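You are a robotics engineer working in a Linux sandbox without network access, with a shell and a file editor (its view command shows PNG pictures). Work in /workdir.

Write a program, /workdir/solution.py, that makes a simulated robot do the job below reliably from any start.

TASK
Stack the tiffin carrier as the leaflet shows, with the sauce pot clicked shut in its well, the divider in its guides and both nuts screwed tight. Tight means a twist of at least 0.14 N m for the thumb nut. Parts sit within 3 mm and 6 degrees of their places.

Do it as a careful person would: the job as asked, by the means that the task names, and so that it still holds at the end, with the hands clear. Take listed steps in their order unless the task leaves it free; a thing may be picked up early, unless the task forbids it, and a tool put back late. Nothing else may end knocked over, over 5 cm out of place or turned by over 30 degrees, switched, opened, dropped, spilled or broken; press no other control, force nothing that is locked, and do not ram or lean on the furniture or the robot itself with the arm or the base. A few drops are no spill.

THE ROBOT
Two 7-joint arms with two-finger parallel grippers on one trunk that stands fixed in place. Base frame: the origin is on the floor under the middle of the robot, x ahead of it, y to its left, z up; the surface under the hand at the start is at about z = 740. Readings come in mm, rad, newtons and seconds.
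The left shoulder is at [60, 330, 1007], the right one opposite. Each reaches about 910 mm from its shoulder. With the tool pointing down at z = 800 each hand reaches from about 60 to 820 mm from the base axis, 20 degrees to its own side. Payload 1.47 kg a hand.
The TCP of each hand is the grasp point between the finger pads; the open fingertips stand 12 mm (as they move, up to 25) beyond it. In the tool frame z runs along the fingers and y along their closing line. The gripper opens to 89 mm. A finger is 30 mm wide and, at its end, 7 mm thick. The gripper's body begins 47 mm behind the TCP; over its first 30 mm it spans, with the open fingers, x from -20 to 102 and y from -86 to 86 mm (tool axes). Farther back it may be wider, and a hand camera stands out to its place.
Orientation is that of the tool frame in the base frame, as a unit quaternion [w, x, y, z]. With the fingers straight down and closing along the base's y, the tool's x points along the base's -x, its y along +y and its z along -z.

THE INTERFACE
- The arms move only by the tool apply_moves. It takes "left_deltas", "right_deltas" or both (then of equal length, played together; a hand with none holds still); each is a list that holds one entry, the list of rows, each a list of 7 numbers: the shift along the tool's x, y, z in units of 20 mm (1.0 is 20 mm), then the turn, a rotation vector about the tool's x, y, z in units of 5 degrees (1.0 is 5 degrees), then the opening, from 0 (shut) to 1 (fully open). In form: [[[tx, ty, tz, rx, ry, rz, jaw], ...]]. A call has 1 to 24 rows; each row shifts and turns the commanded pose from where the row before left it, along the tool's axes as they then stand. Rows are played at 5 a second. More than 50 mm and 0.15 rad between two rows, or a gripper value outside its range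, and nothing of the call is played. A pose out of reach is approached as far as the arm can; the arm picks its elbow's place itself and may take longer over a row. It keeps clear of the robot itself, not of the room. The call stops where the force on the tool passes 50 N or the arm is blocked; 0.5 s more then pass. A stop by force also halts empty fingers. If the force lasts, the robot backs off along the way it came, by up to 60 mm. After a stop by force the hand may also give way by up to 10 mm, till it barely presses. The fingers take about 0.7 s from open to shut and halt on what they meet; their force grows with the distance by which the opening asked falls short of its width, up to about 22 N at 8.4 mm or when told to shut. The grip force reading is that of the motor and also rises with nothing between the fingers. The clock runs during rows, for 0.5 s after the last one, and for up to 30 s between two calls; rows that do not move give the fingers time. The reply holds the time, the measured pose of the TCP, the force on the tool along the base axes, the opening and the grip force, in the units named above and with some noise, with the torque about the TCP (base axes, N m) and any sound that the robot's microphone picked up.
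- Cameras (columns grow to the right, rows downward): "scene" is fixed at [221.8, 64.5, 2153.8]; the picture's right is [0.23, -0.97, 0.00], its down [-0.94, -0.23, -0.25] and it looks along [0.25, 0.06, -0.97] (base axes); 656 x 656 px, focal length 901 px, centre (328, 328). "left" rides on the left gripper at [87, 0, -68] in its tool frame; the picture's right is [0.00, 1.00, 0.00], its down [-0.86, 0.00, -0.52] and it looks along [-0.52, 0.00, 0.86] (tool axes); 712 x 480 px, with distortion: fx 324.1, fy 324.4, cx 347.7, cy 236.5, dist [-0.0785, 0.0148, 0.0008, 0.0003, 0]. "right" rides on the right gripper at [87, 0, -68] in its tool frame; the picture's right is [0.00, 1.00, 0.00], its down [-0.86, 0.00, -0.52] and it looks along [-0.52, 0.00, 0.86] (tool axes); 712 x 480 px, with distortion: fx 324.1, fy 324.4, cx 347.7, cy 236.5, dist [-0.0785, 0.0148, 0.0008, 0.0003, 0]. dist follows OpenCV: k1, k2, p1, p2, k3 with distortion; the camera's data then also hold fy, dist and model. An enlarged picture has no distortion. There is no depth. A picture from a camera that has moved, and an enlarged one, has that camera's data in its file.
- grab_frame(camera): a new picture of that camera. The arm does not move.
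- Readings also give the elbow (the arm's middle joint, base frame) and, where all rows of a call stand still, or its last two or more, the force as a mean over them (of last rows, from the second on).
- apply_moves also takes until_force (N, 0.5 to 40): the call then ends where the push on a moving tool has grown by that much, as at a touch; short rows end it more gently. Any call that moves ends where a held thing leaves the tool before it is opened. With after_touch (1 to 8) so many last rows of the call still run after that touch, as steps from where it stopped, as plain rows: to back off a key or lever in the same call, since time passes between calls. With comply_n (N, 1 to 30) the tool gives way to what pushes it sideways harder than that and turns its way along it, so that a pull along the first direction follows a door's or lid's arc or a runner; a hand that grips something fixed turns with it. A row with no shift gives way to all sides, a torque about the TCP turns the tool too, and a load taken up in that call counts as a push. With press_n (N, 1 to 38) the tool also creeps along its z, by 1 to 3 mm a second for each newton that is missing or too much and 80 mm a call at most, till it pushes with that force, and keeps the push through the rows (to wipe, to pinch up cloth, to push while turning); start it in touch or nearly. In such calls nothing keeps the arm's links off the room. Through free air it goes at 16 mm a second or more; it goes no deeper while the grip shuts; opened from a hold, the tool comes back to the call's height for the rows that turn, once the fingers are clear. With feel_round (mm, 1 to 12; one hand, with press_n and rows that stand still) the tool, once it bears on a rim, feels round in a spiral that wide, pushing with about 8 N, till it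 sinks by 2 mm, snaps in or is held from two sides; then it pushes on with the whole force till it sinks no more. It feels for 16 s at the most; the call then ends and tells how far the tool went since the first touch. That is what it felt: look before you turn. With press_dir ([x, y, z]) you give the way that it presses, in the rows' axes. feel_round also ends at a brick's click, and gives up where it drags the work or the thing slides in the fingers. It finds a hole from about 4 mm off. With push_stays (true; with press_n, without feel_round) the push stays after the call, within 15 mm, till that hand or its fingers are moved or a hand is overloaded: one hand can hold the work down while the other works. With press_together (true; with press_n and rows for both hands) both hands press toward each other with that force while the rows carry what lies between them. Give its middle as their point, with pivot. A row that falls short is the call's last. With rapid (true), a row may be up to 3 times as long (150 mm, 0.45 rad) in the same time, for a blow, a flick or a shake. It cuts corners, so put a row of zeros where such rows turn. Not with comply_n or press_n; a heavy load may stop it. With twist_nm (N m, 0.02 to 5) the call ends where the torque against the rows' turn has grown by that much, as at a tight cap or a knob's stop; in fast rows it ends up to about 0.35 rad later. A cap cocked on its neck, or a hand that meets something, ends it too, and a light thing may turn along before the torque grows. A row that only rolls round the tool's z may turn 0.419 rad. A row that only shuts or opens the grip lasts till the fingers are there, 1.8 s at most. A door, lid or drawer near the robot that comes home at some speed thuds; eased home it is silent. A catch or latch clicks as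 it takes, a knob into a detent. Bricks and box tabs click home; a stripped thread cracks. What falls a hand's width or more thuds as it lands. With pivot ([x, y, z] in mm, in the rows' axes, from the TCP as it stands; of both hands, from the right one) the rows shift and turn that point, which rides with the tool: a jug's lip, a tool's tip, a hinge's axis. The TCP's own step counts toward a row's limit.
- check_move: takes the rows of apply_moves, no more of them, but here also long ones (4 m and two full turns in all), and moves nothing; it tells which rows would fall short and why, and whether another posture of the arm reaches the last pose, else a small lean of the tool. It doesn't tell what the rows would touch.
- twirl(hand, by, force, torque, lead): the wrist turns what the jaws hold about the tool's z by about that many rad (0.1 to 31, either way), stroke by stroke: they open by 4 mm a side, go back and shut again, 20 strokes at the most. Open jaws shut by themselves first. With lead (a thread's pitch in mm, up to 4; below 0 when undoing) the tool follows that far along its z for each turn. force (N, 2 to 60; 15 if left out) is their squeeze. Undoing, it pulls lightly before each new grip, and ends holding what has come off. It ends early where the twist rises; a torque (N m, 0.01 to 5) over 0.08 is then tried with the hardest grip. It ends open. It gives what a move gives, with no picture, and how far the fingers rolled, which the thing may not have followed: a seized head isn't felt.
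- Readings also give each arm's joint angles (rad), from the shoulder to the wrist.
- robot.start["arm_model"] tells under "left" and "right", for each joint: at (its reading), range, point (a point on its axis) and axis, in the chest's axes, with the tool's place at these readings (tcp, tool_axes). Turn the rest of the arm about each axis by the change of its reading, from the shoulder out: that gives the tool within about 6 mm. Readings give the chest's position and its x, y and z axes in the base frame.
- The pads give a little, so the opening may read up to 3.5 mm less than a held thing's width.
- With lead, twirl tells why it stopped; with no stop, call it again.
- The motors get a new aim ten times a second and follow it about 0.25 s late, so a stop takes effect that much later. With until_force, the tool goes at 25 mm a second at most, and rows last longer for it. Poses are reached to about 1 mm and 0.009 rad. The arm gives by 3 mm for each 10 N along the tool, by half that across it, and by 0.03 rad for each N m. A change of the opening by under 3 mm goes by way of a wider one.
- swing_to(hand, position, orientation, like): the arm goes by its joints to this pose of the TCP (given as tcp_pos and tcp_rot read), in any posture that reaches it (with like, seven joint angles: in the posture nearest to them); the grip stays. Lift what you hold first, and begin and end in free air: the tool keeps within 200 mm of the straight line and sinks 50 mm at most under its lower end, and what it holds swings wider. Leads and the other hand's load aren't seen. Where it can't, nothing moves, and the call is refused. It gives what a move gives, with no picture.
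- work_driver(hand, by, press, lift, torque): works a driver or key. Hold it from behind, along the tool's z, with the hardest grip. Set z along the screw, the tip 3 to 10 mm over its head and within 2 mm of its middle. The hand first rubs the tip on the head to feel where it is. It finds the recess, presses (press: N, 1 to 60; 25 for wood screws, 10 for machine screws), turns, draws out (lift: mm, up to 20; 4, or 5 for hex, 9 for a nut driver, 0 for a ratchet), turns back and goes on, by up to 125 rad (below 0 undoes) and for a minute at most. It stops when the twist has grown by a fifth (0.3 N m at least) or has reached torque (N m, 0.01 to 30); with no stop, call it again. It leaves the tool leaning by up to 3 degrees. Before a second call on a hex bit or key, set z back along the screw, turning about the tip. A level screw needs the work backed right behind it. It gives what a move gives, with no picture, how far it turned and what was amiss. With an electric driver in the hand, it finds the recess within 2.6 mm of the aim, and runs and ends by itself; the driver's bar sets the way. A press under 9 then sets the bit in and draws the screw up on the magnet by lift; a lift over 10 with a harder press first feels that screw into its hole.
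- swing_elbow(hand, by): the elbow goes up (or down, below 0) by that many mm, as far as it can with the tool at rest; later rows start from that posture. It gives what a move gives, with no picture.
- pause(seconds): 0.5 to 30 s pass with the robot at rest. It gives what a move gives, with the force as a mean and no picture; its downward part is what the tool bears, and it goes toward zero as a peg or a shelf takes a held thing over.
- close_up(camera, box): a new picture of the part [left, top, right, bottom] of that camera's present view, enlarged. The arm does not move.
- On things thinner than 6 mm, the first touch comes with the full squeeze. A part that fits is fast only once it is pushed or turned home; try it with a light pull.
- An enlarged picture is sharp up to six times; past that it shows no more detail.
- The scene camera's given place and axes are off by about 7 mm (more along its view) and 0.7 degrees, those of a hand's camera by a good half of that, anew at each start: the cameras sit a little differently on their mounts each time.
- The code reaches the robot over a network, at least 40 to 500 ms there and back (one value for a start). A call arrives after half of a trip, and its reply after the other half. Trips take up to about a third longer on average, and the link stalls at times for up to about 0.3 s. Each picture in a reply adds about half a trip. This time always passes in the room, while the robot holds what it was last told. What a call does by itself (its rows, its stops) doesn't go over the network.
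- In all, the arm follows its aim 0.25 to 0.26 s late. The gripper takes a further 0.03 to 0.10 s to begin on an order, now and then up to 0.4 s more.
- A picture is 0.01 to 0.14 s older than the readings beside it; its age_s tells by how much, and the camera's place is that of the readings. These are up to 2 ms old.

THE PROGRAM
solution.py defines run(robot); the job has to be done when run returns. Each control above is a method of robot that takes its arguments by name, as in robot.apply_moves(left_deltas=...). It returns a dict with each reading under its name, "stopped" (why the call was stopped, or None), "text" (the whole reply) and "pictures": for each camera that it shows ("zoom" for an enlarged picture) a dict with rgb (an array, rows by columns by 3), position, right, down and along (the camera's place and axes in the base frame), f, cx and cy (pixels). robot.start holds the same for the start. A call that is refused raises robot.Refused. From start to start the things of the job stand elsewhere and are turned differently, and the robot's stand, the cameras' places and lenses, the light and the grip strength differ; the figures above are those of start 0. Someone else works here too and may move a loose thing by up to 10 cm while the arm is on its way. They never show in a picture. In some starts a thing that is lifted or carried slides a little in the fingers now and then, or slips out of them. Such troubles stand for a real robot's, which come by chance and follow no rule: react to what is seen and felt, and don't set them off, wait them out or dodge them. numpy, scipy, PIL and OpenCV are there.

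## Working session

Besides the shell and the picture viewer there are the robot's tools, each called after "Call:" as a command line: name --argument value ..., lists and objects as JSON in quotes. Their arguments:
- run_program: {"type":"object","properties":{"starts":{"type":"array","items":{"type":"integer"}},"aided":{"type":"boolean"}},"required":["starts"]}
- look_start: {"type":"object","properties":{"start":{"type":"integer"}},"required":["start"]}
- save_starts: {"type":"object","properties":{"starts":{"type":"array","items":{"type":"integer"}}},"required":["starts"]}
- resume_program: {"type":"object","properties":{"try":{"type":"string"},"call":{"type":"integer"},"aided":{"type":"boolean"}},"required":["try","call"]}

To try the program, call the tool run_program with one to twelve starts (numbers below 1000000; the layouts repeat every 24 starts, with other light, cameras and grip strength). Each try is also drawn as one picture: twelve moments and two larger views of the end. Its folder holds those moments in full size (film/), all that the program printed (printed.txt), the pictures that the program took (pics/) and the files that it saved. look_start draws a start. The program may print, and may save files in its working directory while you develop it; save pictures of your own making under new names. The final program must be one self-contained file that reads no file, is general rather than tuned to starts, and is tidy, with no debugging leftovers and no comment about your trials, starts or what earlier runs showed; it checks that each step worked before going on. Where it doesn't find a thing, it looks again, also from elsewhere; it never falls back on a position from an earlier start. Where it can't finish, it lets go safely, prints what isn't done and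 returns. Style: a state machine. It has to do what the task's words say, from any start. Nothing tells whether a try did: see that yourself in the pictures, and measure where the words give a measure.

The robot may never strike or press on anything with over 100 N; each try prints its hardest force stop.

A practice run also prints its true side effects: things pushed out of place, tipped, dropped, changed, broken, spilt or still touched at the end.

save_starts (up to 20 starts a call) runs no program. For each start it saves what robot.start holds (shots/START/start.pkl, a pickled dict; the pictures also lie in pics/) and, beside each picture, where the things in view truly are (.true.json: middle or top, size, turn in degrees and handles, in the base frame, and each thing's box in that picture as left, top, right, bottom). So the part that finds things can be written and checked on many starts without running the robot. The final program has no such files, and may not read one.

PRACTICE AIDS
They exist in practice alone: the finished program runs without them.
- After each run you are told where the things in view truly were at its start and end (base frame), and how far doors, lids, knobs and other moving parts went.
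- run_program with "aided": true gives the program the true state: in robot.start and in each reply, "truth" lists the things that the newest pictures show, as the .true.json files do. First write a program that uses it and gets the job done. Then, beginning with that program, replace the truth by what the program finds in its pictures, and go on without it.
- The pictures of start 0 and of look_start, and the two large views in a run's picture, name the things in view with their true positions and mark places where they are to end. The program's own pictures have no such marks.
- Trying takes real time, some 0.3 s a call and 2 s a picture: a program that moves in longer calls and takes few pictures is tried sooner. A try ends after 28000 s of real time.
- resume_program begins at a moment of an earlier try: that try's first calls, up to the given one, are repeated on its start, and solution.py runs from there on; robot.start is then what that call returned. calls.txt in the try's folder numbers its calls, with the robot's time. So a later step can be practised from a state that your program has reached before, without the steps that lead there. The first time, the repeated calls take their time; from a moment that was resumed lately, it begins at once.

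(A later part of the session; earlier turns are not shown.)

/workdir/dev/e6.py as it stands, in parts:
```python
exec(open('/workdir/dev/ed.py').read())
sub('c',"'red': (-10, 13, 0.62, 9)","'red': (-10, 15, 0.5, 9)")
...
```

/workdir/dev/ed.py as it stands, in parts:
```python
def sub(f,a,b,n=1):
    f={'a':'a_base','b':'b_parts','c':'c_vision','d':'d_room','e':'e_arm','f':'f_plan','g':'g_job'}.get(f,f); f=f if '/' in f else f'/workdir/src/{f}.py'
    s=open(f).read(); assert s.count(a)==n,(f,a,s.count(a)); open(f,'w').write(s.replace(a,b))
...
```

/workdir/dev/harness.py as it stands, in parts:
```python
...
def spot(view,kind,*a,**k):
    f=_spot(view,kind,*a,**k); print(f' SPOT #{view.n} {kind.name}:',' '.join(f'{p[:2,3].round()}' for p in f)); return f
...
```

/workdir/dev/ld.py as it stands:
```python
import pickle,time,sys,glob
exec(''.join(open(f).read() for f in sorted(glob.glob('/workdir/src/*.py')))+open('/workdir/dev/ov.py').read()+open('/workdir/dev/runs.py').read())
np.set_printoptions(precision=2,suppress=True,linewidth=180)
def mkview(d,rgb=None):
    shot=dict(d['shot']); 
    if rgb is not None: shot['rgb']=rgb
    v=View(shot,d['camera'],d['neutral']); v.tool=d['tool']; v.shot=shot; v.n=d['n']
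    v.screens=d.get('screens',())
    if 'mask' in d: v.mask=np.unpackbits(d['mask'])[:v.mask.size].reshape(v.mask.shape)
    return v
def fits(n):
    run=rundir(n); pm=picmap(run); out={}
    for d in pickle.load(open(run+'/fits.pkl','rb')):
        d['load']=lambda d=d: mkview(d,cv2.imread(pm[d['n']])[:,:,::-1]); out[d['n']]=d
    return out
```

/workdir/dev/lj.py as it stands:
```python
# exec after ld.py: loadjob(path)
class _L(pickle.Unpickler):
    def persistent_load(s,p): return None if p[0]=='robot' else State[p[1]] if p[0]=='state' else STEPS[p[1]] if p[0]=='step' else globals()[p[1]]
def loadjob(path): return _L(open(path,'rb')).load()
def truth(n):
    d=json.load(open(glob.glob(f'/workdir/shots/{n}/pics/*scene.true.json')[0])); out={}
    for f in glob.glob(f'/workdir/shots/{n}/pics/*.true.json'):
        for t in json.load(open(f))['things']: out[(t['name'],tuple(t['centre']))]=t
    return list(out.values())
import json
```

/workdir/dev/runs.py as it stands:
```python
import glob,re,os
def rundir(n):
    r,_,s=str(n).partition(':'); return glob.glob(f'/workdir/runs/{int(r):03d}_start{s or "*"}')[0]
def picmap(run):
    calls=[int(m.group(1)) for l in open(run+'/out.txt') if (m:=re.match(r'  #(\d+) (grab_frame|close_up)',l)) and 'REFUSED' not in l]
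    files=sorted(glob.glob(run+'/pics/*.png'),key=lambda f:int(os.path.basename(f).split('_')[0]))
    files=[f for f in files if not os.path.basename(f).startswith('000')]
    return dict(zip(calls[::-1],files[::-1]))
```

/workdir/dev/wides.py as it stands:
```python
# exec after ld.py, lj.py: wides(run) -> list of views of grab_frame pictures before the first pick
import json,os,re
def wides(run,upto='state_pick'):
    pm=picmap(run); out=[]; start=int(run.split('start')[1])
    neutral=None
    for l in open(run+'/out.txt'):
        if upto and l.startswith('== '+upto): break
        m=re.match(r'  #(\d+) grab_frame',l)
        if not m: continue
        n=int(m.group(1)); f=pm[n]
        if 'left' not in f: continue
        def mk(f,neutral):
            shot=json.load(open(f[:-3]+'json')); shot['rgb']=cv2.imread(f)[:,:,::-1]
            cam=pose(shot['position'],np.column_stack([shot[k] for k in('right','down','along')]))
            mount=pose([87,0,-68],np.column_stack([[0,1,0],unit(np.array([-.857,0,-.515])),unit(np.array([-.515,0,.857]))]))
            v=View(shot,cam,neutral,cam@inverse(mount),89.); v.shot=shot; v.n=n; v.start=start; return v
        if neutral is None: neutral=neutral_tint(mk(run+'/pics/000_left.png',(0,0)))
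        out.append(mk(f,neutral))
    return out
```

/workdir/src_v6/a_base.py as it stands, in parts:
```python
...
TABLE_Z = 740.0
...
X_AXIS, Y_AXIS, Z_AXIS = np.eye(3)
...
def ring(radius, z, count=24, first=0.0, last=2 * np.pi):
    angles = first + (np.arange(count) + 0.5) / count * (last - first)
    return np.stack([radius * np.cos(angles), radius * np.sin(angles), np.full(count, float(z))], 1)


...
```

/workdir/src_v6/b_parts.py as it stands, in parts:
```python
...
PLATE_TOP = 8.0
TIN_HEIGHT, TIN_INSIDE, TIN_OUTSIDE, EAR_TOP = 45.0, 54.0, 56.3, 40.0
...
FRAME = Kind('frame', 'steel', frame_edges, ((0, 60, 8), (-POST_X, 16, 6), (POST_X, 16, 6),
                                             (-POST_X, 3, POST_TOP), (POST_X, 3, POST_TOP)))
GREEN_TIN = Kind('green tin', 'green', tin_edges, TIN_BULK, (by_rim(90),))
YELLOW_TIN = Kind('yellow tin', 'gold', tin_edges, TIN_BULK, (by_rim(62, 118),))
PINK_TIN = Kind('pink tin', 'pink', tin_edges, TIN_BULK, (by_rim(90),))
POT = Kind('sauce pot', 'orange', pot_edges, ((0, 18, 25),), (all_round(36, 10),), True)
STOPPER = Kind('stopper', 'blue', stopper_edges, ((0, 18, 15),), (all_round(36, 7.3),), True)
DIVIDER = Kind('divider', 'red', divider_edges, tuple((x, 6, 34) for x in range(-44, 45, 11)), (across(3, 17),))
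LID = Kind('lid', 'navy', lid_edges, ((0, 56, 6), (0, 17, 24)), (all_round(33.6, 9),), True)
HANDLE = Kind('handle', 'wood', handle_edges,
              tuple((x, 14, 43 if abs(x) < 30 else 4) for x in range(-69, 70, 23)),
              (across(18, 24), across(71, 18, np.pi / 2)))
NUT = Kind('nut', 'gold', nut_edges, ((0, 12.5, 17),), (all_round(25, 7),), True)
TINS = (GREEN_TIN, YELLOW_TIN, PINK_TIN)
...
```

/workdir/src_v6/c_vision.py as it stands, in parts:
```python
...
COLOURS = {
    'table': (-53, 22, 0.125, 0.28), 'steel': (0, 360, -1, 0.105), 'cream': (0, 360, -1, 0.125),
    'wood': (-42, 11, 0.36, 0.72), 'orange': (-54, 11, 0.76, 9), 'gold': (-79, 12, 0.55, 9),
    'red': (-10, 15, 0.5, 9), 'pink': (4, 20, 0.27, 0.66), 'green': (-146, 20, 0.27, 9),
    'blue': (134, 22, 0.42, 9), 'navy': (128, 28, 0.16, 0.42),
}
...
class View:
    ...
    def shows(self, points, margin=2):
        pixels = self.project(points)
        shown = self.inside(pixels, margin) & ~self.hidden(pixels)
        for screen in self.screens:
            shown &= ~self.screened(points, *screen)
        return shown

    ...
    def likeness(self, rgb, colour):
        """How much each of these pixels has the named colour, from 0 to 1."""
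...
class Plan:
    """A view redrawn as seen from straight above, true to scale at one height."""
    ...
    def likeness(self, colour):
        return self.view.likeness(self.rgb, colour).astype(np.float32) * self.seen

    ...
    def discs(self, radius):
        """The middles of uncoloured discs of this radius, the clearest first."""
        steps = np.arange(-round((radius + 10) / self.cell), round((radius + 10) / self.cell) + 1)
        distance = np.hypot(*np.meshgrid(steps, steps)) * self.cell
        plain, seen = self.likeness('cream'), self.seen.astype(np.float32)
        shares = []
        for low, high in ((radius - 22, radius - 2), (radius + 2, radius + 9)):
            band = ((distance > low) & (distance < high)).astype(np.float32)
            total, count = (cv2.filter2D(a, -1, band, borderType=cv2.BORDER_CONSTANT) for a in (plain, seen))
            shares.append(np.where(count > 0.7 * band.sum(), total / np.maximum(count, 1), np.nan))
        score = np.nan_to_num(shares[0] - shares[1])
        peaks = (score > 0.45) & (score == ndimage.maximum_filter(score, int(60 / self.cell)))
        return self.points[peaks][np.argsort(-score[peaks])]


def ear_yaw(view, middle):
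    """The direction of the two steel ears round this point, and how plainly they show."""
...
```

```bash
cd /workdir && cat > dev/t33.py <<'E'
exec(open('/workdir/dev/ld.py').read()+open('/workdir/dev/lj.py').read()+open('/workdir/dev/wides.py').read())
NAMES={'tiffin frame':FRAME,'green tiffin tin':GREEN_TIN,'yellow tiffin tin':YELLOW_TIN,'pink tiffin tin':PINK_TIN}
def shares(plan,radius,colour='cream'):
    steps=np.arange(-round((radius+10)/plan.cell),round((radius+10)/plan.cell)+1); distance=np.hypot(*np.meshgrid(steps,steps))*plan.cell
    plain,seen=plan.likeness(colour),plan.seen.astype(np.float32); out=[]
    for low,high in((radius-22,radius-2),(radius+2,radius+9)):
        band=((distance>low)&(distance<high)).astype(np.float32)
        total,count=(cv2.filter2D(a,-1,band,borderType=cv2.BORDER_CONSTANT) for a in(plain,seen))
        out.append(np.where(count>0.7*band.sum(),total/np.maximum(count,1),np.nan))
    return out
for run in sorted(glob.glob('runs/02[045]_start*')):
    n=int(run.split('start')[1]); vs=wides(run)[:3]; t=[x for x in truth(n%24) if x['name'] in NAMES]; res={}; false=[]
    for v in vs:
        for z,r,ks in((TIN_HEIGHT,TIN_INSIDE,TINS),(PLATE_TOP,60,(FRAME,))):
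            plan=Plan(v,TABLE_Z+z); a,b=shares(plan,r); sc=np.nan_to_num(a-b); pk=(sc>0.15)&(sc==ndimage.maximum_filter(sc,40))
            for p,s,i in zip(plan.points[pk],sc[pk],a[pk]):
                m=[x for x in t if np.linalg.norm(p[:2]-x['centre'][:2])<20 and NAMES[x['name']] in ks]
                e=ear_yaw(v,p-Z_AXIS*5*(r!=60))[1]
                if m: res.setdefault(m[0]['name'].split()[0],[]).append((s,i,e))
                elif s>0.25 and e>0.2 and not any(np.linalg.norm(p[:2]-x['centre'][:2])<60 for x in t): false.append(f'{r:.0f}:{p[:2].round()} {s:.2f}/{e:.2f}')
    print(run[5:],' '.join(f'{k} {max(v)[0]:.2f}/{max(v)[1]:.2f}/{max(v)[2]:.2f}' for k,v in sorted(res.items())),'F:',*false)
E
python3 dev/t33.py
```

```text
020_start23 green 0.73/0.89/0.98 pink 0.76/0.88/0.96 tiffin 0.88/1.00/1.00 yellow 0.81/0.89/0.69 F: 54:[706.  -6.] 0.96/0.26 54:[851. 276.] 0.25/0.61 54:[854. 198.] 0.27/0.62 54:[854. 525.] 0.25/0.63 54:[856.  84.] 0.39/0.72 60:[715. -40.] 0.92/0.26 60:[880.  59.] 0.37/0.53 54:[844. 142.] 0.28/0.65 54:[858. 198.] 0.26/0.54 54:[865. 280.] 0.33/0.97 60:[714. 144.] 0.29/0.33 60:[878. 150.] 0.26/0.75 60:[894. 212.] 0.27/0.60 60:[904. 299.] 0.33/0.65 54:[613.  76.] 0.26/0.56 54:[859.  76.] 0.31/0.38 54:[866. 125.] 0.27/0.46 54:[872. 254.] 0.28/0.53 54:[937.  66.] 0.39/0.57 60:[601.  94.] 0.25/0.46 60:[878.  94.] 0.30/0.32 60:[884. 148.] 0.26/0.47 60:[890. 290.] 0.26/0.68 60:[948. 224.] 0.27/0.65 60:[960.  83.] 0.35/0.54
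020_start37 green 0.91/1.00/0.84 pink 0.78/0.91/1.00 tiffin 0.84/1.00/0.94 yellow 0.67/0.81/0.86 F: 54:[641.  69.] 0.95/0.22 54:[844. 186.] 0.27/0.43 54:[844. 285.] 0.26/0.40 60:[643.  42.] 0.93/0.28 60:[866. 172.] 0.25/0.45 54:[877. 288.] 0.32/0.61 54:[880. 208.] 0.31/0.67 60:[914. 312.] 0.31/0.96 60:[920. 224.] 0.31/0.61 54:[ 514. -350.] 0.35/0.28 54:[ 709. -366.] 0.27/0.33 54:[ 762. -366.] 0.32/0.23 54:[901.  16.] 0.36/0.32 54:[906.  66.] 0.28/0.53 54:[944. 114.] 0.31/0.56 54:[952.  10.] 0.42/0.50 60:[922.  26.] 0.35/0.39 60:[926.  78.] 0.28/0.61
020_start40 green 0.75/0.91/0.58 pink 0.62/0.77/0.99 tiffin 0.85/0.98/1.00 yellow 0.81/0.94/0.97 F: 54:[670. -32.] 0.88/0.26 54:[856. 266.] 0.28/0.40 54:[857. 519.] 0.25/0.64 54:[869. -27.] 0.33/0.56 60:[673. -69.] 0.84/0.29 60:[880. 258.] 0.27/0.33 60:[895. -68.] 0.29/0.42 54:[880. 185.] 0.27/0.67 54:[888. 262.] 0.32/0.63 60:[918. 198.] 0.27/0.75 60:[926. 284.] 0.31/0.58 54:[ 709. -116.] 0.27/0.42 54:[894. 240.] 0.32/0.79 54:[900. -61.] 0.42/0.33 54:[900. -16.] 0.29/0.48 54:[906. 191.] 0.33/0.46 54:[944.  22.] 0.29/0.58 60:[ 712. -120.] 0.25/0.40 60:[916. 274.] 0.29/0.65 60:[919. -10.] 0.29/0.55 60:[920. -58.] 0.41/0.48 60:[926. 220.] 0.33/0.50 60:[960.  34.] 0.27/0.54
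020_start48 green 0.72/0.90/0.96 pink 0.86/0.97/1.00 tiffin 0.85/1.00/1.00 yellow 0.77/0.82/0.92 F: 54:[844. 111.] 0.26/0.45 54:[852. 520.] 0.25/0.63 54:[654.  92.] 0.29/0.33 54:[871. 257.] 0.32/0.58 54:[872. 184.] 0.28/0.70 60:[667.  95.] 0.30/0.33 60:[908. 278.] 0.32/0.49 60:[910. 197.] 0.27/0.77 54:[888. 246.] 0.37/0.64 54:[898. 188.] 0.33/0.44 54:[907. -18.] 0.26/0.47 54:[912. -62.] 0.38/0.33 54:[952.  22.] 0.34/0.56 54:[958. -62.] 0.30/0.40 60:[908. 281.] 0.37/0.60 60:[919. 216.] 0.32/0.52 60:[930. -12.] 0.26/0.57 60:[936. -60.] 0.39/0.48
020_start49 green 0.73/0.89/0.97 pink 0.56/0.69/0.96 tiffin 0.87/1.00/0.99 yellow 0.68/0.81/0.93 F: 54:[844. 230.] 0.25/0.39 54:[854. 382.] 0.25/0.38 54:[857. 520.] 0.25/0.62 54:[877. 250.] 0.28/0.68 60:[706. 185.] 0.31/0.32 60:[919. 270.] 0.29/0.44 54:[889. 248.] 0.33/0.82 54:[900.  54.] 0.38/0.31 54:[902. 102.] 0.31/0.58 54:[950.  52.] 0.43/0.48 54:[950. 167.] 0.30/0.55 60:[910. 282.] 0.31/0.93 60:[922.  70.] 0.37/0.41 60:[924. 120.] 0.31/0.60
020_start50 green 0.78/0.91/0.97 tiffin 0.86/1.00/0.96 yellow 0.53/0.63/0.82 F: 54:[850.  52.] 0.27/0.54 54:[852. 316.] 0.29/0.35 60:[874.  22.] 0.26/0.68 60:[877. 315.] 0.27/0.33 54:[868. 294.] 0.34/0.65 54:[870. 179.] 0.31/0.65 60:[907. 191.] 0.31/0.63 60:[907. 318.] 0.33/0.62 60:[938. 274.] 0.25/0.52 54:[604.  76.] 0.28/0.28 54:[894. 236.] 0.34/0.57 54:[898. -10.] 0.39/0.35 54:[898.  34.] 0.32/0.51 54:[934.  82.] 0.27/0.55 54:[944. -18.] 0.31/0.41 60:[914. 270.] 0.31/0.48 60:[919.  46.] 0.32/0.54 60:[920.  -2.] 0.39/0.49 60:[960. 101.] 0.34/0.55
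020_start51 green 0.93/1.00/0.94 pink 0.62/0.75/0.99 tiffin 0.83/0.99/0.98 yellow 0.84/0.86/0.79 F: 54:[442. -46.] 0.33/0.25 54:[842.  99.] 0.26/0.63 54:[846. 165.] 0.31/0.63 54:[848. 298.] 0.49/0.28 54:[852.  -3.] 0.32/0.50 54:[854. 238.] 0.33/0.45 60:[871. 148.] 0.31/0.66 60:[872. 296.] 0.47/0.41 60:[878. -38.] 0.32/0.50 60:[878. 230.] 0.31/0.46 54:[838. 156.] 0.36/0.64 54:[844. 288.] 0.34/0.62 60:[872. 167.] 0.36/0.60 60:[877. 312.] 0.34/0.59 54:[860. 264.] 0.37/0.74 54:[862. -34.] 0.42/0.32 54:[862.  11.] 0.33/0.48 54:[862. 118.] 0.25/0.42 54:[950. 180.] 0.26/0.65 54:[958.  64.] 0.33/0.44 60:[878. -28.] 0.41/0.41 60:[878.  20.] 0.32/0.56 60:[878. 300.] 0.37/0.60
020_start52 pink 0.76/0.89/0.92 tiffin 0.88/1.00/0.99 yellow 0.64/0.74/0.79 F: 54:[671.  14.] 0.25/0.31 54:[848. 124.] 0.26/0.40 54:[852. 384.] 0.25/0.33 54:[ 440. -349.] 0.34/0.37 54:[670. -16.] 0.31/0.35 54:[878. 248.] 0.29/0.64 60:[ 428. -361.] 0.29/0.42 60:[685. -24.] 0.30/0.34 60:[919. 269.] 0.29/0.51 54:[ 517. -343.] 0.34/0.28 54:[ 559. -366.] 0.37/0.39 54:[ 631. -366.] 0.31/0.46 54:[ 708. -361.] 0.33/0.33 54:[892. 245.] 0.34/0.73 54:[901.  54.] 0.38/0.32 54:[904. 101.] 0.32/0.60 54:[954.  52.] 0.44/0.46 54:[954. 167.] 0.29/0.59 60:[ 502. -358.] 0.29/0.30 60:[913. 280.] 0.30/0.96 60:[924.  70.] 0.37/0.32 60:[926. 120.] 0.32/0.53
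020_start53 green 0.69/0.90/0.99 pink 0.71/0.87/0.99 tiffin 0.86/1.00/0.99 yellow 0.77/0.96/0.96 F: 54:[844. 210.] 0.25/0.70 54:[852. 100.] 0.26/0.41 54:[852. 369.] 0.27/0.33 54:[883. 230.] 0.31/0.61 60:[922. 250.] 0.32/0.55 54:[608.  76.] 0.26/0.36 54:[895. 238.] 0.34/0.87 54:[904.  41.] 0.37/0.33 54:[908.  95.] 0.26/0.48 54:[946. 143.] 0.32/0.58 54:[956.  36.] 0.46/0.53 60:[916. 270.] 0.32/0.88 60:[925.  53.] 0.35/0.31 60:[930. 107.] 0.26/0.60
020_start54 green 0.79/0.95/1.00 pink 0.75/0.88/1.00 tiffin 0.81/1.00/1.00 yellow 0.91/0.98/0.94 F: 54:[852. 264.] 0.39/0.33 54:[857. 134.] 0.28/0.62 54:[862.  56.] 0.27/0.69 54:[864. -33.] 0.41/0.52 60:[877. 256.] 0.36/0.29 60:[882. 116.] 0.25/0.70 60:[890. -70.] 0.40/0.51 54:[866. 251.] 0.32/0.57 54:[870. 194.] 0.25/0.61 60:[904. 272.] 0.31/0.46 54:[884. -67.] 0.43/0.32 54:[886. -24.] 0.32/0.47 54:[888. 245.] 0.36/0.64 54:[889. 184.] 0.33/0.45 54:[956.  22.] 0.26/0.47 60:[902. -66.] 0.42/0.41 60:[906. -18.] 0.32/0.60 60:[907. 280.] 0.36/0.62 60:[908. 212.] 0.32/0.50 60:[950.  24.] 0.32/0.68 60:[955. -64.] 0.29/0.57
020_start55 pink 0.74/0.83/1.00 tiffin 0.87/1.00/0.99 yellow 0.67/0.76/0.66 F: 54:[854. 340.] 0.32/0.32 54:[856. 561.] 0.26/0.63 54:[863.  51.] 0.34/0.60 60:[878. 340.] 0.29/0.33 60:[889.  21.] 0.31/0.51 54:[558. 413.] 0.26/0.38 54:[865. 296.] 0.31/0.89 54:[866. 204.] 0.34/0.63 60:[902. 322.] 0.30/0.74 60:[904. 220.] 0.35/0.55 54:[886.  58.] 0.34/0.55 54:[889.  14.] 0.40/0.39 54:[931.  10.] 0.29/0.46 54:[964. 120.] 0.27/0.47 60:[906.  72.] 0.33/0.60 60:[908.  24.] 0.40/0.47 60:[950. 131.] 0.31/0.66 60:[955.  20.] 0.39/0.56
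020_start57 green 0.87/1.00/0.95 pink 0.66/0.86/0.90 tiffin 0.85/0.99/1.00 yellow 0.48/0.77/0.93 F: 54:[851. 288.] 0.33/0.33 54:[854. -18.] 0.37/0.51 54:[856. 153.] 0.27/0.62 54:[858.  84.] 0.27/0.56 54:[862.  26.] 0.31/0.54 60:[876. 284.] 0.31/0.32 60:[878. -54.] 0.36/0.46 60:[883.  58.] 0.26/0.50 60:[884.  -6.] 0.29/0.69 54:[853. 152.] 0.30/0.65 54:[870. 275.] 0.35/0.62 60:[888. 161.] 0.28/0.63 60:[906. 298.] 0.35/0.60 54:[746. -58.] 0.99/0.25 54:[865. -43.] 0.43/0.42 54:[870.   5.] 0.33/0.50 54:[877. 110.] 0.26/0.42 54:[884. 246.] 0.36/0.89 54:[907.  46.] 0.26/0.54 54:[964. -61.] 0.27/0.48 54:[964.  50.] 0.35/0.54 60:[882. -37.] 0.42/0.47 60:[888.  14.] 0.32/0.51 60:[904. 281.] 0.36/0.62
024_start56 green 0.86/1.00/0.62 pink 0.64/0.75/0.98 tiffin 0.87/1.00/1.00 yellow 0.60/0.70/0.81 F: 54:[698.   6.] 0.91/0.27 54:[848. -39.] 0.34/0.56 54:[851. 256.] 0.29/0.33 54:[856. 129.] 0.27/0.58 54:[860.  63.] 0.30/0.50 60:[706. -27.] 0.87/0.28 60:[872. -80.] 0.34/0.46 60:[876. 248.] 0.26/0.33 60:[884.  36.] 0.29/0.62 54:[862. 167.] 0.26/0.76 54:[868. 203.] 0.26/0.57 54:[876. 240.] 0.30/0.60 60:[898. 179.] 0.26/0.72 60:[904. 218.] 0.25/0.56 60:[913. 258.] 0.30/0.45 54:[856. -76.] 0.41/0.33 54:[859. -34.] 0.35/0.52 54:[889. 172.] 0.29/0.41 54:[900. 227.] 0.35/0.62 54:[955. -94.] 0.25/0.47 54:[960.   0.] 0.34/0.43 60:[872. -74.] 0.39/0.41 60:[877. -30.] 0.34/0.54 60:[910. 198.] 0.27/0.52 60:[919. 258.] 0.35/0.59 60:[940. 132.] 0.27/0.60 60:[955.  12.] 0.28/0.52
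024_start58 green 0.91/0.98/0.98 pink 0.65/0.79/1.00 tiffin 0.85/1.00/0.94 yellow 0.87/0.96/0.94 F: 54:[845. 159.] 0.26/0.46 54:[856. 518.] 0.25/0.63 54:[864. -51.] 0.32/0.42 60:[889. -92.] 0.31/0.59 54:[709. 154.] 0.30/0.33 54:[878. 292.] 0.35/0.63 54:[883. 196.] 0.25/0.65 60:[728. 164.] 0.31/0.32 60:[918. 316.] 0.34/0.61 54:[907. 232.] 0.38/0.57 54:[910. -20.] 0.38/0.31 54:[913.  26.] 0.29/0.51 54:[954.  76.] 0.33/0.51 54:[961. -18.] 0.36/0.42 60:[928. 263.] 0.37/0.47 60:[936.  38.] 0.28/0.56 60:[938. -12.] 0.40/0.49
024_start59 green 0.75/0.88/1.00 pink 0.56/0.70/1.00 tiffin 0.87/1.00/0.99 yellow 0.63/0.73/0.91 F: 54:[527. -70.] 0.25/0.35 54:[683. -20.] 0.92/0.28 54:[840. 244.] 0.25/0.57 54:[842. 148.] 0.26/0.46 54:[854.  33.] 0.27/0.43 60:[690. -57.] 0.88/0.31 60:[865. 130.] 0.25/0.46 60:[878.   2.] 0.26/0.65 54:[556. 378.] 0.25/0.27 54:[890. 286.] 0.35/0.64 60:[706. 191.] 0.25/0.38 60:[928. 310.] 0.34/0.62 54:[632.  72.] 0.25/0.25 54:[904. -31.] 0.40/0.36 54:[904.  14.] 0.30/0.53 54:[908. 222.] 0.43/0.54 54:[946.  58.] 0.31/0.51 54:[948. -38.] 0.34/0.47 60:[925.  24.] 0.30/0.56 60:[926. -25.] 0.39/0.53 60:[930. 143.] 0.25/0.54 60:[931. 256.] 0.42/0.69
024_start60 green 0.68/0.81/0.99 pink 0.65/0.82/0.99 tiffin 0.87/1.00/1.00 yellow 0.60/0.69/0.47 F: 54:[812. 132.] 0.28/0.43 54:[863.  76.] 0.31/0.58 60:[834. 110.] 0.28/0.44 60:[888.  50.] 0.28/0.44 54:[802. 113.] 0.26/0.44 54:[865. 172.] 0.26/0.64 54:[866. 246.] 0.28/0.68 60:[832. 119.] 0.27/0.45 60:[902. 182.] 0.26/0.62 60:[904. 266.] 0.29/0.43 54:[763. 119.] 0.26/0.32 54:[812.  98.] 0.29/0.33 54:[874.  48.] 0.33/0.32 54:[878. 106.] 0.29/0.55 54:[886. 248.] 0.35/0.92 54:[958. 173.] 0.26/0.63 54:[964.  41.] 0.40/0.56 60:[824. 118.] 0.29/0.31 60:[892.  64.] 0.33/0.39 60:[894. 114.] 0.29/0.55 60:[906. 282.] 0.36/0.71 60:[948.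  56.] 0.41/0.50 60:[949. 188.] 0.28/0.52
024_start62 green 0.80/0.93/0.99 pink 0.76/0.89/0.94 tiffin 0.87/1.00/0.99 yellow 0.92/0.93/0.86 F: 54:[846. 159.] 0.26/0.43 54:[857.  48.] 0.25/0.36 54:[870. 174.] 0.30/0.65 54:[877. 292.] 0.36/0.62 60:[906. 185.] 0.27/0.64 60:[914. 316.] 0.35/0.62 54:[901. 230.] 0.39/0.55 54:[902.  24.] 0.33/0.47 54:[904. -18.] 0.40/0.38 54:[944.  70.] 0.29/0.51 54:[948. -25.] 0.33/0.48 60:[920. 263.] 0.37/0.53 60:[924.  36.] 0.32/0.56 60:[925. -10.] 0.39/0.50 60:[960.  88.] 0.28/0.55
024_start63 green 0.91/1.00/0.93 pink 0.58/0.73/0.99 tiffin 0.87/1.00/0.95 yellow 0.88/0.89/0.76 F: 54:[674.  14.] 0.88/0.27 54:[852.  69.] 0.26/0.45 54:[854. 516.] 0.25/0.63 60:[679. -20.] 0.84/0.28 60:[876.  42.] 0.25/0.60 54:[866. 292.] 0.29/0.92 54:[870. 200.] 0.33/0.62 60:[904. 317.] 0.28/0.72 60:[907. 215.] 0.33/0.64 54:[878. 245.] 0.28/0.65 54:[900.  10.] 0.37/0.32 54:[901.  54.] 0.29/0.53 54:[942. 108.] 0.28/0.53 54:[950.   6.] 0.40/0.44 60:[896. 278.] 0.26/0.65 60:[919. 188.] 0.25/0.55 60:[920.  20.] 0.36/0.39 60:[922.  70.] 0.30/0.61 60:[960. 124.] 0.28/0.62
024_start65 green 0.92/1.00/0.95 pink 0.73/0.84/0.32 tiffin 0.87/1.00/0.93 yellow 0.88/0.88/0.80 F: 54:[714.  -6.] 0.88/0.26 54:[848.  54.] 0.26/0.53 54:[856. 519.] 0.25/0.62 60:[724. -40.] 0.84/0.26 60:[872.  23.] 0.25/0.68 54:[868. 176.] 0.30/0.65 54:[876. 293.] 0.35/0.62 60:[904. 188.] 0.28/0.64 60:[913. 318.] 0.35/0.62 54:[898. 233.] 0.38/0.56 54:[900. -14.] 0.40/0.34 54:[900.  28.] 0.33/0.50 54:[943.  71.] 0.27/0.56 54:[944. -22.] 0.29/0.44 60:[920.  -7.] 0.40/0.49 60:[920.  40.] 0.32/0.54 60:[920. 264.] 0.36/0.44 60:[960.  92.] 0.32/0.53
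024_start66 green 0.81/0.93/1.00 pink 0.62/0.75/1.00 tiffin 0.86/1.00/1.00 yellow 0.85/0.96/0.93 F: 54:[617.   6.] 0.91/0.23 54:[850. 378.] 0.49/0.27 54:[852. 104.] 0.25/0.62 54:[852. 514.] 0.25/0.64 54:[854. 242.] 0.29/0.52 54:[854. 318.] 0.30/0.59 60:[616. -28.] 0.87/0.25 60:[874.  78.] 0.25/0.62 60:[876. 383.] 0.48/0.54 60:[877. 317.] 0.25/0.45 60:[878. 234.] 0.26/0.66 54:[838. 318.] 0.30/0.70 54:[852. 234.] 0.29/0.61 54:[862. 167.] 0.26/0.63 60:[871. 346.] 0.29/0.95 60:[889. 254.] 0.30/0.51 60:[900. 179.] 0.26/0.58 54:[612.  78.] 0.31/0.44 54:[852. 272.] 0.25/0.65 54:[866. 238.] 0.25/0.79 54:[894.  94.] 0.30/0.53 54:[895.  47.] 0.38/0.32 54:[925. 148.] 0.26/0.55 54:[948.  48.] 0.38/0.49 60:[913. 112.] 0.30/0.62 60:[916.  62.] 0.37/0.40 60:[952. 180.] 0.30/0.54
024_start67 green 0.68/0.89/0.99 pink 0.83/0.93/0.97 tiffin 0.87/1.00/1.00 yellow 0.77/0.89/0.83 F: 54:[848. 132.] 0.27/0.60 54:[854. 393.] 0.27/0.40 60:[870. 114.] 0.26/0.71 54:[ 556. -344.] 0.26/0.34 54:[868. 262.] 0.29/0.69 54:[870. 190.] 0.28/0.62 60:[907. 203.] 0.27/0.62 60:[907. 282.] 0.29/0.56 54:[ 517. -349.] 0.35/0.27 54:[ 556. -366.] 0.31/0.33 54:[ 710. -366.] 0.31/0.33 54:[ 754. -366.] 0.38/0.22 54:[874. 254.] 0.29/0.66 54:[890.  65.] 0.37/0.31 54:[892. 113.] 0.32/0.55 54:[894. 221.] 0.28/0.45 54:[964.  62.] 0.36/0.56 60:[912.  82.] 0.36/0.40 60:[912. 132.] 0.32/0.50 60:[914. 252.] 0.28/0.71 60:[960.  78.] 0.42/0.53 60:[960. 206.] 0.27/0.66
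024_start68 green 0.82/0.97/0.98 pink 0.71/0.84/0.98 tiffin 0.87/1.00/0.96 yellow 0.82/0.94/0.97 F: 54:[845. 111.] 0.26/0.43 54:[851. 267.] 0.26/0.60 54:[734. -32.] 0.42/0.58 54:[871. 180.] 0.29/0.69 54:[876. 254.] 0.32/0.64 60:[757. -42.] 0.38/0.57 60:[908. 194.] 0.27/0.74 60:[913. 274.] 0.31/0.47 54:[892. 242.] 0.37/0.65 54:[900. 182.] 0.33/0.46 54:[904. -22.] 0.30/0.48 54:[908. -66.] 0.41/0.33 54:[948.  17.] 0.30/0.55 54:[954. -67.] 0.28/0.36 60:[914. 275.] 0.36/0.59 60:[920. 210.] 0.32/0.52 60:[925. -16.] 0.30/0.56 60:[930. -62.] 0.40/0.47
024_start69 green 0.78/1.00/0.99 pink 0.71/0.85/0.96 tiffin 0.87/1.00/0.95 yellow 0.63/0.73/0.41 F: 54:[851. 318.] 0.29/0.32 54:[860.  30.] 0.38/0.55 60:[876. 316.] 0.27/0.45 60:[886.  -1.] 0.35/0.64 54:[860. 180.] 0.33/0.69 54:[864. 299.] 0.34/0.63 60:[898. 192.] 0.33/0.62 60:[900. 324.] 0.33/0.61 54:[884. -10.] 0.42/0.38 54:[884.  36.] 0.33/0.54 54:[886. 244.] 0.35/0.57 54:[888. 143.] 0.26/0.43 54:[922.  83.] 0.25/0.53 54:[928. -16.] 0.25/0.47 54:[940. 203.] 0.26/0.65 60:[904.  -1.] 0.41/0.48 60:[904.  48.] 0.33/0.54 60:[906. 278.] 0.33/0.52 60:[949. 100.] 0.32/0.69 60:[952.  -7.] 0.36/0.53
024_start70 green 0.70/0.84/0.98 pink 0.58/0.72/1.00 tiffin 0.83/0.98/0.98 yellow 0.79/0.84/0.90 F: 54:[636. -12.] 0.89/0.28 54:[845.  90.] 0.29/0.55 54:[846.  32.] 0.33/0.51 54:[851. 354.] 0.39/0.30 54:[854. 202.] 0.33/0.57 60:[637. -48.] 0.85/0.31 60:[868.  65.] 0.27/0.65 60:[871.   0.] 0.32/0.46 60:[876. 358.] 0.36/0.43 60:[877. 210.] 0.32/0.68 54:[844. 144.] 0.30/0.63 54:[846. 220.] 0.29/0.63 54:[847. 310.] 0.28/0.84 60:[880. 152.] 0.30/0.58 60:[883. 236.] 0.30/0.47 60:[884. 334.] 0.27/0.94 54:[853.  24.] 0.41/0.33 54:[853.  72.] 0.30/0.62 54:[871. 230.] 0.30/0.94 54:[895.  14.] 0.30/0.46 54:[938.  12.] 0.35/0.48 54:[960. 142.] 0.28/0.58 60:[870.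  36.] 0.40/0.35 60:[870.  86.] 0.29/0.52 60:[889. 263.] 0.31/0.62 60:[914.  24.] 0.28/0.46 60:[958. 161.] 0.27/0.65 60:[960.  22.] 0.34/0.48
025_start72 green 0.72/0.89/0.99 pink 0.86/0.96/1.00 tiffin 0.85/1.00/0.98 yellow 0.87/0.92/0.90 F: 54:[856. 272.] 0.35/0.46 54:[858.  -3.] 0.26/0.63 54:[858. 518.] 0.25/0.62 60:[655. 100.] 0.25/0.45 60:[880. -36.] 0.26/0.71 60:[880. 264.] 0.32/0.36 54:[644.  95.] 0.30/0.33 54:[862. 256.] 0.32/0.54 60:[656.  96.] 0.31/0.32 60:[900. 278.] 0.31/0.48 54:[882. 248.] 0.37/0.62 54:[889. 188.] 0.33/0.45 54:[902. -60.] 0.40/0.32 54:[944.  22.] 0.28/0.56 60:[901. 282.] 0.37/0.62 60:[908. 215.] 0.32/0.49 60:[919. -10.] 0.29/0.56 60:[924. -55.] 0.40/0.46 60:[960.  36.] 0.30/0.52
025_start73 green 0.69/0.83/0.99 pink 0.60/0.76/0.98 tiffin 0.86/1.00/0.96 yellow 0.62/0.76/0.92 F: 54:[842. 228.] 0.25/0.45 54:[844. 324.] 0.25/0.41 54:[890. 246.] 0.30/0.68 60:[714. 184.] 0.32/0.32 60:[930. 266.] 0.31/0.53 54:[896. 242.] 0.33/0.74 54:[906.  52.] 0.36/0.32 54:[910. 100.] 0.30/0.57 54:[955. 164.] 0.31/0.55 54:[958.  48.] 0.46/0.49 60:[916. 278.] 0.30/0.98 60:[928.  66.] 0.35/0.32 60:[931. 118.] 0.30/0.56
025_start74 green 0.78/0.92/1.00 tiffin 0.86/1.00/1.00 yellow 0.66/0.77/0.78 F: 54:[852.  58.] 0.28/0.54 54:[854. 324.] 0.28/0.34 60:[876.  28.] 0.27/0.67 60:[878. 322.] 0.25/0.33 54:[870. 296.] 0.28/0.80 54:[876. 188.] 0.30/0.65 60:[912. 200.] 0.30/0.64 60:[914. 305.] 0.27/0.65 54:[604.  77.] 0.26/0.44 54:[894. 239.] 0.29/0.65 54:[902.  40.] 0.31/0.53 54:[904.  -4.] 0.38/0.37 54:[943.  90.] 0.29/0.52 54:[949.  -8.] 0.39/0.45 60:[914. 274.] 0.27/0.51 60:[924.  53.] 0.31/0.59 60:[926.   6.] 0.37/0.54 60:[960. 104.] 0.25/0.57
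025_start75 green 0.91/1.00/0.92 pink 0.65/0.80/1.00 tiffin 0.83/0.98/0.99 yellow 0.88/0.91/0.83 F: 54:[852. 292.] 0.51/0.29 54:[854. 234.] 0.32/0.47 54:[854. 520.] 0.25/0.62 54:[856.  94.] 0.29/0.56 54:[857. 132.] 0.31/0.52 54:[858. -12.] 0.39/0.50 60:[877. 222.] 0.28/0.53 60:[877. 288.] 0.49/0.44 60:[882.  72.] 0.28/0.57 60:[883. 110.] 0.29/0.48 60:[884. -48.] 0.39/0.51 54:[ 445. -352.] 0.33/0.36 54:[842. 152.] 0.33/0.67 54:[848. 284.] 0.34/0.63 60:[ 439. -349.] 0.28/0.27 60:[877. 162.] 0.32/0.66 60:[884. 308.] 0.34/0.60 54:[854. 263.] 0.31/0.77 54:[864. 215.] 0.32/0.48 54:[868. -38.] 0.43/0.32 54:[868.   6.] 0.33/0.51 54:[868. 116.] 0.27/0.42 54:[964.  58.] 0.35/0.49 60:[880. 246.] 0.30/0.42 60:[884. -32.] 0.42/0.44 60:[884.  16.] 0.33/0.56 60:[884. 136.] 0.26/0.51 60:[884. 290.] 0.32/0.60 60:[940. 197.] 0.26/0.47 60:[960.  72.] 0.25/0.51
025_start76 pink 0.78/0.94/0.96 tiffin 0.86/1.00/0.98 yellow 0.63/0.75/0.92 F: 54:[848. 123.] 0.27/0.44 54:[856. 386.] 0.28/0.33 60:[872. 100.] 0.25/0.64 54:[ 554. -344.] 0.25/0.30 54:[670. -14.] 0.32/0.34 54:[877. 252.] 0.28/0.75 60:[684. -22.] 0.30/0.37 60:[919. 274.] 0.29/0.57 54:[ 553. -366.] 0.42/0.34 54:[ 626. -366.] 0.32/0.45 54:[679. -24.] 0.25/0.32 54:[ 706. -361.] 0.34/0.32 54:[ 750. -366.] 0.40/0.22 54:[886. 246.] 0.31/0.65 54:[901.  59.] 0.34/0.32 54:[904. 107.] 0.29/0.55 54:[952.  56.] 0.44/0.46 54:[954. 173.] 0.31/0.69 60:[ 496. -361.] 0.26/0.26 60:[922.  76.] 0.34/0.33 60:[925. 128.] 0.29/0.54 60:[926. 248.] 0.29/0.72
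025_start77 green 0.63/0.84/0.98 pink 0.70/0.88/0.98 tiffin 0.86/1.00/0.97 yellow 0.73/0.91/0.94 F: 54:[845. 207.] 0.26/0.69 54:[852.  99.] 0.26/0.37 54:[854. 366.] 0.27/0.33 54:[857. 520.] 0.25/0.63 60:[878. 368.] 0.25/0.32 54:[882. 228.] 0.32/0.66 60:[920. 246.] 0.32/0.60 54:[896. 236.] 0.30/0.93 54:[904.  36.] 0.38/0.31 54:[907.  84.] 0.27/0.57 54:[954. 149.] 0.31/0.49 54:[956.  34.] 0.45/0.54 60:[919. 270.] 0.28/0.68 60:[926.  50.] 0.37/0.34 60:[928. 101.] 0.28/0.57
025_start78 green 0.66/0.88/0.97 pink 0.63/0.82/0.95 tiffin 0.84/1.00/1.00 yellow 0.82/0.92/0.93 F: 54:[852. 260.] 0.33/0.33 54:[866. -38.] 0.31/0.45 60:[877. 252.] 0.31/0.33 60:[892. -81.] 0.28/0.61 54:[871. 254.] 0.31/0.53 54:[876. 192.] 0.28/0.62 60:[908. 274.] 0.31/0.46 60:[913. 203.] 0.27/0.55 54:[886. 250.] 0.36/0.62 54:[889. -72.] 0.43/0.31 54:[889. -25.] 0.28/0.47 54:[890. 185.] 0.34/0.43 54:[948. 134.] 0.26/0.53 54:[961.  22.] 0.28/0.46 60:[907. 284.] 0.36/0.60 60:[908. -68.] 0.42/0.43 60:[908. -19.] 0.27/0.64 60:[910. 214.] 0.33/0.55 60:[954.  22.] 0.34/0.71 60:[960. -68.] 0.32/0.54
025_start79 pink 0.58/0.72/1.00 tiffin 0.87/1.00/0.98 yellow 0.71/0.79/0.71 F: 54:[848. 564.] 0.27/0.42 54:[850.  78.] 0.28/0.67 54:[854. 344.] 0.27/0.33 60:[874.  50.] 0.26/0.66 54:[559. 416.] 0.28/0.38 54:[874. 206.] 0.33/0.64 54:[874. 294.] 0.29/0.89 60:[912. 221.] 0.33/0.63 60:[912. 318.] 0.30/0.86 54:[894.  59.] 0.32/0.56 54:[895.  12.] 0.38/0.39 54:[940.  10.] 0.31/0.44 60:[913.  72.] 0.31/0.62 60:[916.  24.] 0.37/0.56 60:[958. 132.] 0.31/0.58 60:[960.  20.] 0.31/0.51
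025_start80 green 0.84/1.00/0.63 pink 0.45/0.58/1.00 tiffin 0.87/1.00/1.00 yellow 0.63/0.73/0.88 F: 54:[692.   0.] 0.98/0.25 54:[846. -50.] 0.31/0.60 54:[852. 252.] 0.30/0.33 54:[857.  54.] 0.31/0.65 54:[858. 117.] 0.29/0.59 60:[700. -34.] 0.94/0.22 60:[871. -90.] 0.31/0.57 60:[877. 244.] 0.27/0.33 60:[883.  99.] 0.28/0.64 60:[884.  27.] 0.31/0.58 54:[ 442. -344.] 0.26/0.45 54:[ 444. -301.] 0.25/0.31 54:[874. 240.] 0.31/0.60 60:[ 434. -349.] 0.34/0.35 60:[913. 260.] 0.31/0.44 54:[852. -76.] 0.42/0.33 54:[856. -32.] 0.33/0.51 54:[888. 174.] 0.30/0.41 54:[896. 230.] 0.36/0.62 54:[956. -92.] 0.30/0.40 54:[956.   2.] 0.32/0.41 60:[868. -74.] 0.40/0.40 60:[872. -28.] 0.33/0.56 60:[907. 202.] 0.28/0.54 60:[918. 263.] 0.36/0.65 60:[938. 137.] 0.26/0.55 60:[954.  14.] 0.26/0.47
025_start81 green 0.87/1.00/0.91 pink 0.76/0.88/0.99 tiffin 0.86/0.99/1.00 yellow 0.41/0.65/0.96 F: 54:[731. -20.] 0.97/0.22 54:[848. -14.] 0.30/0.49 54:[851.  92.] 0.29/0.58 54:[854. 285.] 0.42/0.29 54:[857. 216.] 0.27/0.50 54:[860. 129.] 0.31/0.41 60:[871. -50.] 0.30/0.45 60:[878.  72.] 0.29/0.53 60:[880. 279.] 0.40/0.43 60:[883. 134.] 0.30/0.67 54:[710. 376.] 0.27/0.44 54:[846. 149.] 0.35/0.65 54:[862. 276.] 0.32/0.62 60:[882. 158.] 0.35/0.62 60:[898. 299.] 0.32/0.54 54:[740. -58.] 0.93/0.21 54:[856. -43.] 0.41/0.44 54:[856.  -1.] 0.33/0.55 54:[878. 252.] 0.43/0.72 54:[961.  48.] 0.31/0.41 54:[964. -48.] 0.32/0.47 60:[872. -38.] 0.40/0.47 60:[874.  10.] 0.32/0.57 60:[896. 288.] 0.43/0.60 60:[955.  60.] 0.27/0.57
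025_start85 green 0.68/0.95/0.98 pink 0.69/0.92/1.00 tiffin 0.79/1.00/0.89 yellow 0.69/0.86/0.81 F: 54:[641.  70.] 0.96/0.21 54:[842. 291.] 0.26/0.39 54:[844. 192.] 0.27/0.46 60:[643.  44.] 0.96/0.28 60:[865. 286.] 0.25/0.43 60:[866. 177.] 0.26/0.47 54:[684. 194.] 0.25/0.26 54:[880. 290.] 0.29/0.58 54:[888. 215.] 0.29/0.68 60:[700. 208.] 0.26/0.23 60:[925. 230.] 0.29/0.62 54:[ 516. -350.] 0.35/0.28 54:[ 715. -366.] 0.27/0.32 54:[892. 226.] 0.30/0.87 54:[906.  22.] 0.38/0.31 54:[910.  76.] 0.25/0.53 54:[950. 122.] 0.32/0.61 54:[956.  16.] 0.44/0.61 60:[912. 257.] 0.28/0.82 60:[926.  32.] 0.37/0.32
025_start88 green 0.86/0.98/0.82 pink 0.62/0.75/0.97 tiffin 0.87/1.00/1.00 yellow 0.83/0.96/0.96 F: 54:[468.  -4.] 0.25/0.30 54:[854. 267.] 0.27/0.38 54:[857. 520.] 0.25/0.62 54:[868. -15.] 0.30/0.62 60:[878. 261.] 0.25/0.33 60:[892. -50.] 0.27/0.54 54:[877. 185.] 0.27/0.69 54:[888. 258.] 0.32/0.63 60:[913. 196.] 0.26/0.73 60:[928. 281.] 0.31/0.58 54:[896. 238.] 0.33/0.76 54:[901. -62.] 0.42/0.33 54:[902. -19.] 0.30/0.47 54:[907. 188.] 0.33/0.48 54:[948. -62.] 0.26/0.52 54:[948.  18.] 0.30/0.60 60:[919. 270.] 0.31/0.62 60:[924. -60.] 0.41/0.48 60:[924. -12.] 0.31/0.59 60:[930. 216.] 0.33/0.53
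```

```bash
cd /workdir && cat > dev/t34.py <<'E'
exec(open('/workdir/dev/t33.py').read().split("for run in")[0])
out={}
for run in sorted(glob.glob('runs/02[045]_start*')):
    n=int(run.split('start')[1]); vs=wides(run)[:3]; t=[x for x in truth(n%24) if x['name'] in NAMES]
    plans=[(Plan(v,TABLE_Z+z),r,ks) for v in vs for z,r,ks in((TIN_HEIGHT,TIN_INSIDE,TINS),(PLATE_TOP,60,(FRAME,)))]
    for most in (0.125,0.135,0.145,0.155,0.165):
        COLOURS['pale']=(0,360,-1,most); res={}; nf=0
        for plan,r,ks in plans:
            a,b=shares(plan,r,'pale'); sc=np.nan_to_num(a-b); pk=(sc>0.1)&(sc==ndimage.maximum_filter(sc,40))
            for p,s in zip(plan.points[pk],sc[pk]):
                m=[x for x in t if np.linalg.norm(p[:2]-x['centre'][:2])<20 and NAMES[x['name']] in ks]
                if m: res.setdefault(m[0]['name'].split()[0],[]).append(s)
                elif 0.3<s<0.8 and p[0]<835 and not any(np.linalg.norm(p[:2]-x['centre'][:2])<60 for x in t): nf+=1
        o=out.setdefault(most,{'F':[]}); o['F'].append(nf)
        for k,v in res.items(): o.setdefault(k,[]).append(max(v))
for most,o in out.items(): print(most,'false',sum(o.pop('F')),{k:np.sort(v)[:4].round(2).tolist()+[round(float(np.median(v)),2)] for k,v in o.items()})
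E
python3 dev/t34.py
```

```text
0.125 false 34 {'green': [0.6299999952316284, 0.6600000262260437, 0.6800000071525574, 0.6800000071525574, 0.78], 'pink': [0.44999998807907104, 0.5600000023841858, 0.5600000023841858, 0.5799999833106995, 0.68], 'yellow': [0.4099999964237213, 0.47999998927116394, 0.5299999713897705, 0.6000000238418579, 0.75], 'tiffin': [0.7900000214576721, 0.8100000023841858, 0.8299999833106995, 0.8299999833106995, 0.86]}
0.135 false 30 {'green': [0.6700000166893005, 0.6700000166893005, 0.6800000071525574, 0.7099999785423279, 0.8], 'pink': [0.4300000071525574, 0.5, 0.5099999904632568, 0.6299999952316284, 0.72], 'yellow': [0.5, 0.550000011920929, 0.6399999856948853, 0.6899999976158142, 0.78], 'tiffin': [0.7799999713897705, 0.800000011920929, 0.8100000023841858, 0.8199999928474426, 0.86]}
0.145 false 36 {'green': [0.6700000166893005, 0.6800000071525574, 0.6800000071525574, 0.7099999785423279, 0.8], 'pink': [0.46000000834465027, 0.5299999713897705, 0.5699999928474426, 0.6700000166893005, 0.76], 'yellow': [0.5699999928474426, 0.5699999928474426, 0.699999988079071, 0.7099999785423279, 0.81], 'tiffin': [0.7599999904632568, 0.7900000214576721, 0.800000011920929, 0.800000011920929, 0.85]}
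0.155 false 39 {'green': [0.6499999761581421, 0.6600000262260437, 0.6700000166893005, 0.6800000071525574, 0.78], 'pink': [0.44999998807907104, 0.5299999713897705, 0.6000000238418579, 0.6499999761581421, 0.76], 'yellow': [0.5899999737739563, 0.6100000143051147, 0.75, 0.75, 0.83], 'tiffin': [0.7200000286102295, 0.7799999713897705, 0.7799999713897705, 0.7799999713897705, 0.83]}
0.165 false 59 {'green': [0.6100000143051147, 0.6299999952316284, 0.6399999856948853, 0.6499999761581421, 0.75], 'pink': [0.4099999964237213, 0.5, 0.5799999833106995, 0.6000000238418579, 0.72], 'yellow': [0.6000000238418579, 0.6399999856948853, 0.7200000286102295, 0.75, 0.83], 'tiffin': [0.6700000166893005, 0.6899999976158142, 0.7200000286102295, 0.7200000286102295, 0.78]}
```

```bash
cd /workdir && cp -r src src_v7 && cat dev/ed.py && python3 - <<'E'
exec(open('/workdir/dev/ed.py').read())
sub('c',"""    'table': (-53, 22, 0.125, 0.28), 'steel': (0, 360, -1, 0.105), 'cream': (0, 360, -1, 0.125),
    'wood'""","""    'steel': (0, 360, -1, 0.105), 'cream': (0, 360, -1, 0.125), 'pale': (0, 360, -1, 0.145),
    'table': (-53, 22, 0.125, 0.28), 'wood'""")
sub('c',"""'wood': (-42, 11, 0.36, 0.72), 'orange': (-54, 11, 0.76, 9), 'gold': (-79, 12, 0.55, 9),
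    'red': (-10, 15, 0.5, 9), 'pink': (4, 20, 0.27, 0.66), 'green': (-146, 20, 0.27, 9),
    'blue': (134, 22, 0.42, 9), 'navy': (128, 28, 0.16, 0.42),""","""'wood': (-42, 11, 0.36, 0.72), 'orange': (-54, 11, 0.76, 9),
    'gold': (-79, 12, 0.55, 9), 'red': (-10, 15, 0.5, 9), 'pink': (4, 20, 0.27, 0.66),
    'green': (-146, 20, 0.27, 9), 'blue': (134, 22, 0.42, 9), 'navy': (128, 28, 0.16, 0.42),""")
sub('c',"plain, seen = self.likeness('cream'),","plain, seen = self.likeness('pale'),")
sub('c',"peaks = (score > 0.45)","peaks = (score > 0.3)")
E
cat > dev/t35.py <<'E'
exec(open('/workdir/dev/ld.py').read()+open('/workdir/dev/lj.py').read()+open('/workdir/dev/wides.py').read())
NAMES={'tiffin frame':FRAME,'green tiffin tin':GREEN_TIN,'yellow tiffin tin':YELLOW_TIN,'pink tiffin tin':PINK_TIN,'divider':DIVIDER,'sauce pot':POT,'sauce pot stopper':STOPPER,'tiffin lid':LID,'tiffin handle':HANDLE,'thumb nut':NUT}
from collections import Counter
lost=Counter(); where={}
runs=sorted(glob.glob('runs/02[45]_start*'))[int(sys.argv[1])::2]
for run in runs:
    n=int(run.split('start')[1]); vs=wides(run)[:3]; t=[x for x in truth(n%24) if x['name'] in NAMES]; n0=vs[0].neutral.copy(); base=None
    for d in ((0,0),(.025,0),(-.025,0),(0,.025),(0,-.025)):
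        for v in vs: v.neutral=n0+d
        found=set()
        for name,k in NAMES.items():
            f=[P for v in vs for P in spot(v,k)]
            for x in t:
                if x['name']==name and any(np.linalg.norm(P[:2,3]-x['centre'][:2])<25 for P in f): found.add((name,tuple(x['centre'][:2])))
        if base is None:
            base=found
            for x in t:
                if (x['name'],tuple(x['centre'][:2])) not in found and any(v.shows(np.array([*x['centre'][:2],760.])+ring(NAMES[x['name']].radius,0)).all() for v in vs): print('miss',n,x['name'],x['centre'][:2])
        for name,c in base-found: where.setdefault((name,d),[]).append(n)
for k,v in sorted(where.items()): print(k,v)
E
(python3 dev/t35.py 0 > /tmp/a0.txt & python3 dev/t35.py 1 > /tmp/a1.txt; wait; cat /tmp/a0.txt /tmp/a1.txt)
```

```text
def sub(f,a,b,n=1):
    f={'a':'a_base','b':'b_parts','c':'c_vision','d':'d_room','e':'e_arm','f':'f_plan','g':'g_job'}.get(f,f); f=f if '/' in f else f'/workdir/src/{f}.py'
    s=open(f).read(); assert s.count(a)==n,(f,a,s.count(a)); open(f,'w').write(s.replace(a,b))
def between_marks(f,a,b,new):
    f={'a':'a_base','b':'b_parts','c':'c_vision','d':'d_room','e':'e_arm','f':'f_plan','g':'g_job'}.get(f,f); f=f if '/' in f else f'/workdir/src/{f}.py'
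    s=open(f).read(); assert s.count(a)==1,(a,s.count(a)); i=s.index(a); j=s.index(b,i+1) if b else len(s); open(f,'w').write(s[:i]+new+s[j:])
Still running in the background as job /tmp/bash_jobs.1000/37750b656ab5 (pid 10477).
```

```bash
cd /workdir && python3 - <<'E'
import cv2,numpy as np
a=cv2.imread('runs/025_start74/film/03_127s.png'); b=cv2.imread('runs/025_start74/film/05_257s.png'); print(a.shape)
cv2.imwrite('dev/o.png',np.hstack([a,b]))
E
```

```text
(400, 640, 3)
```

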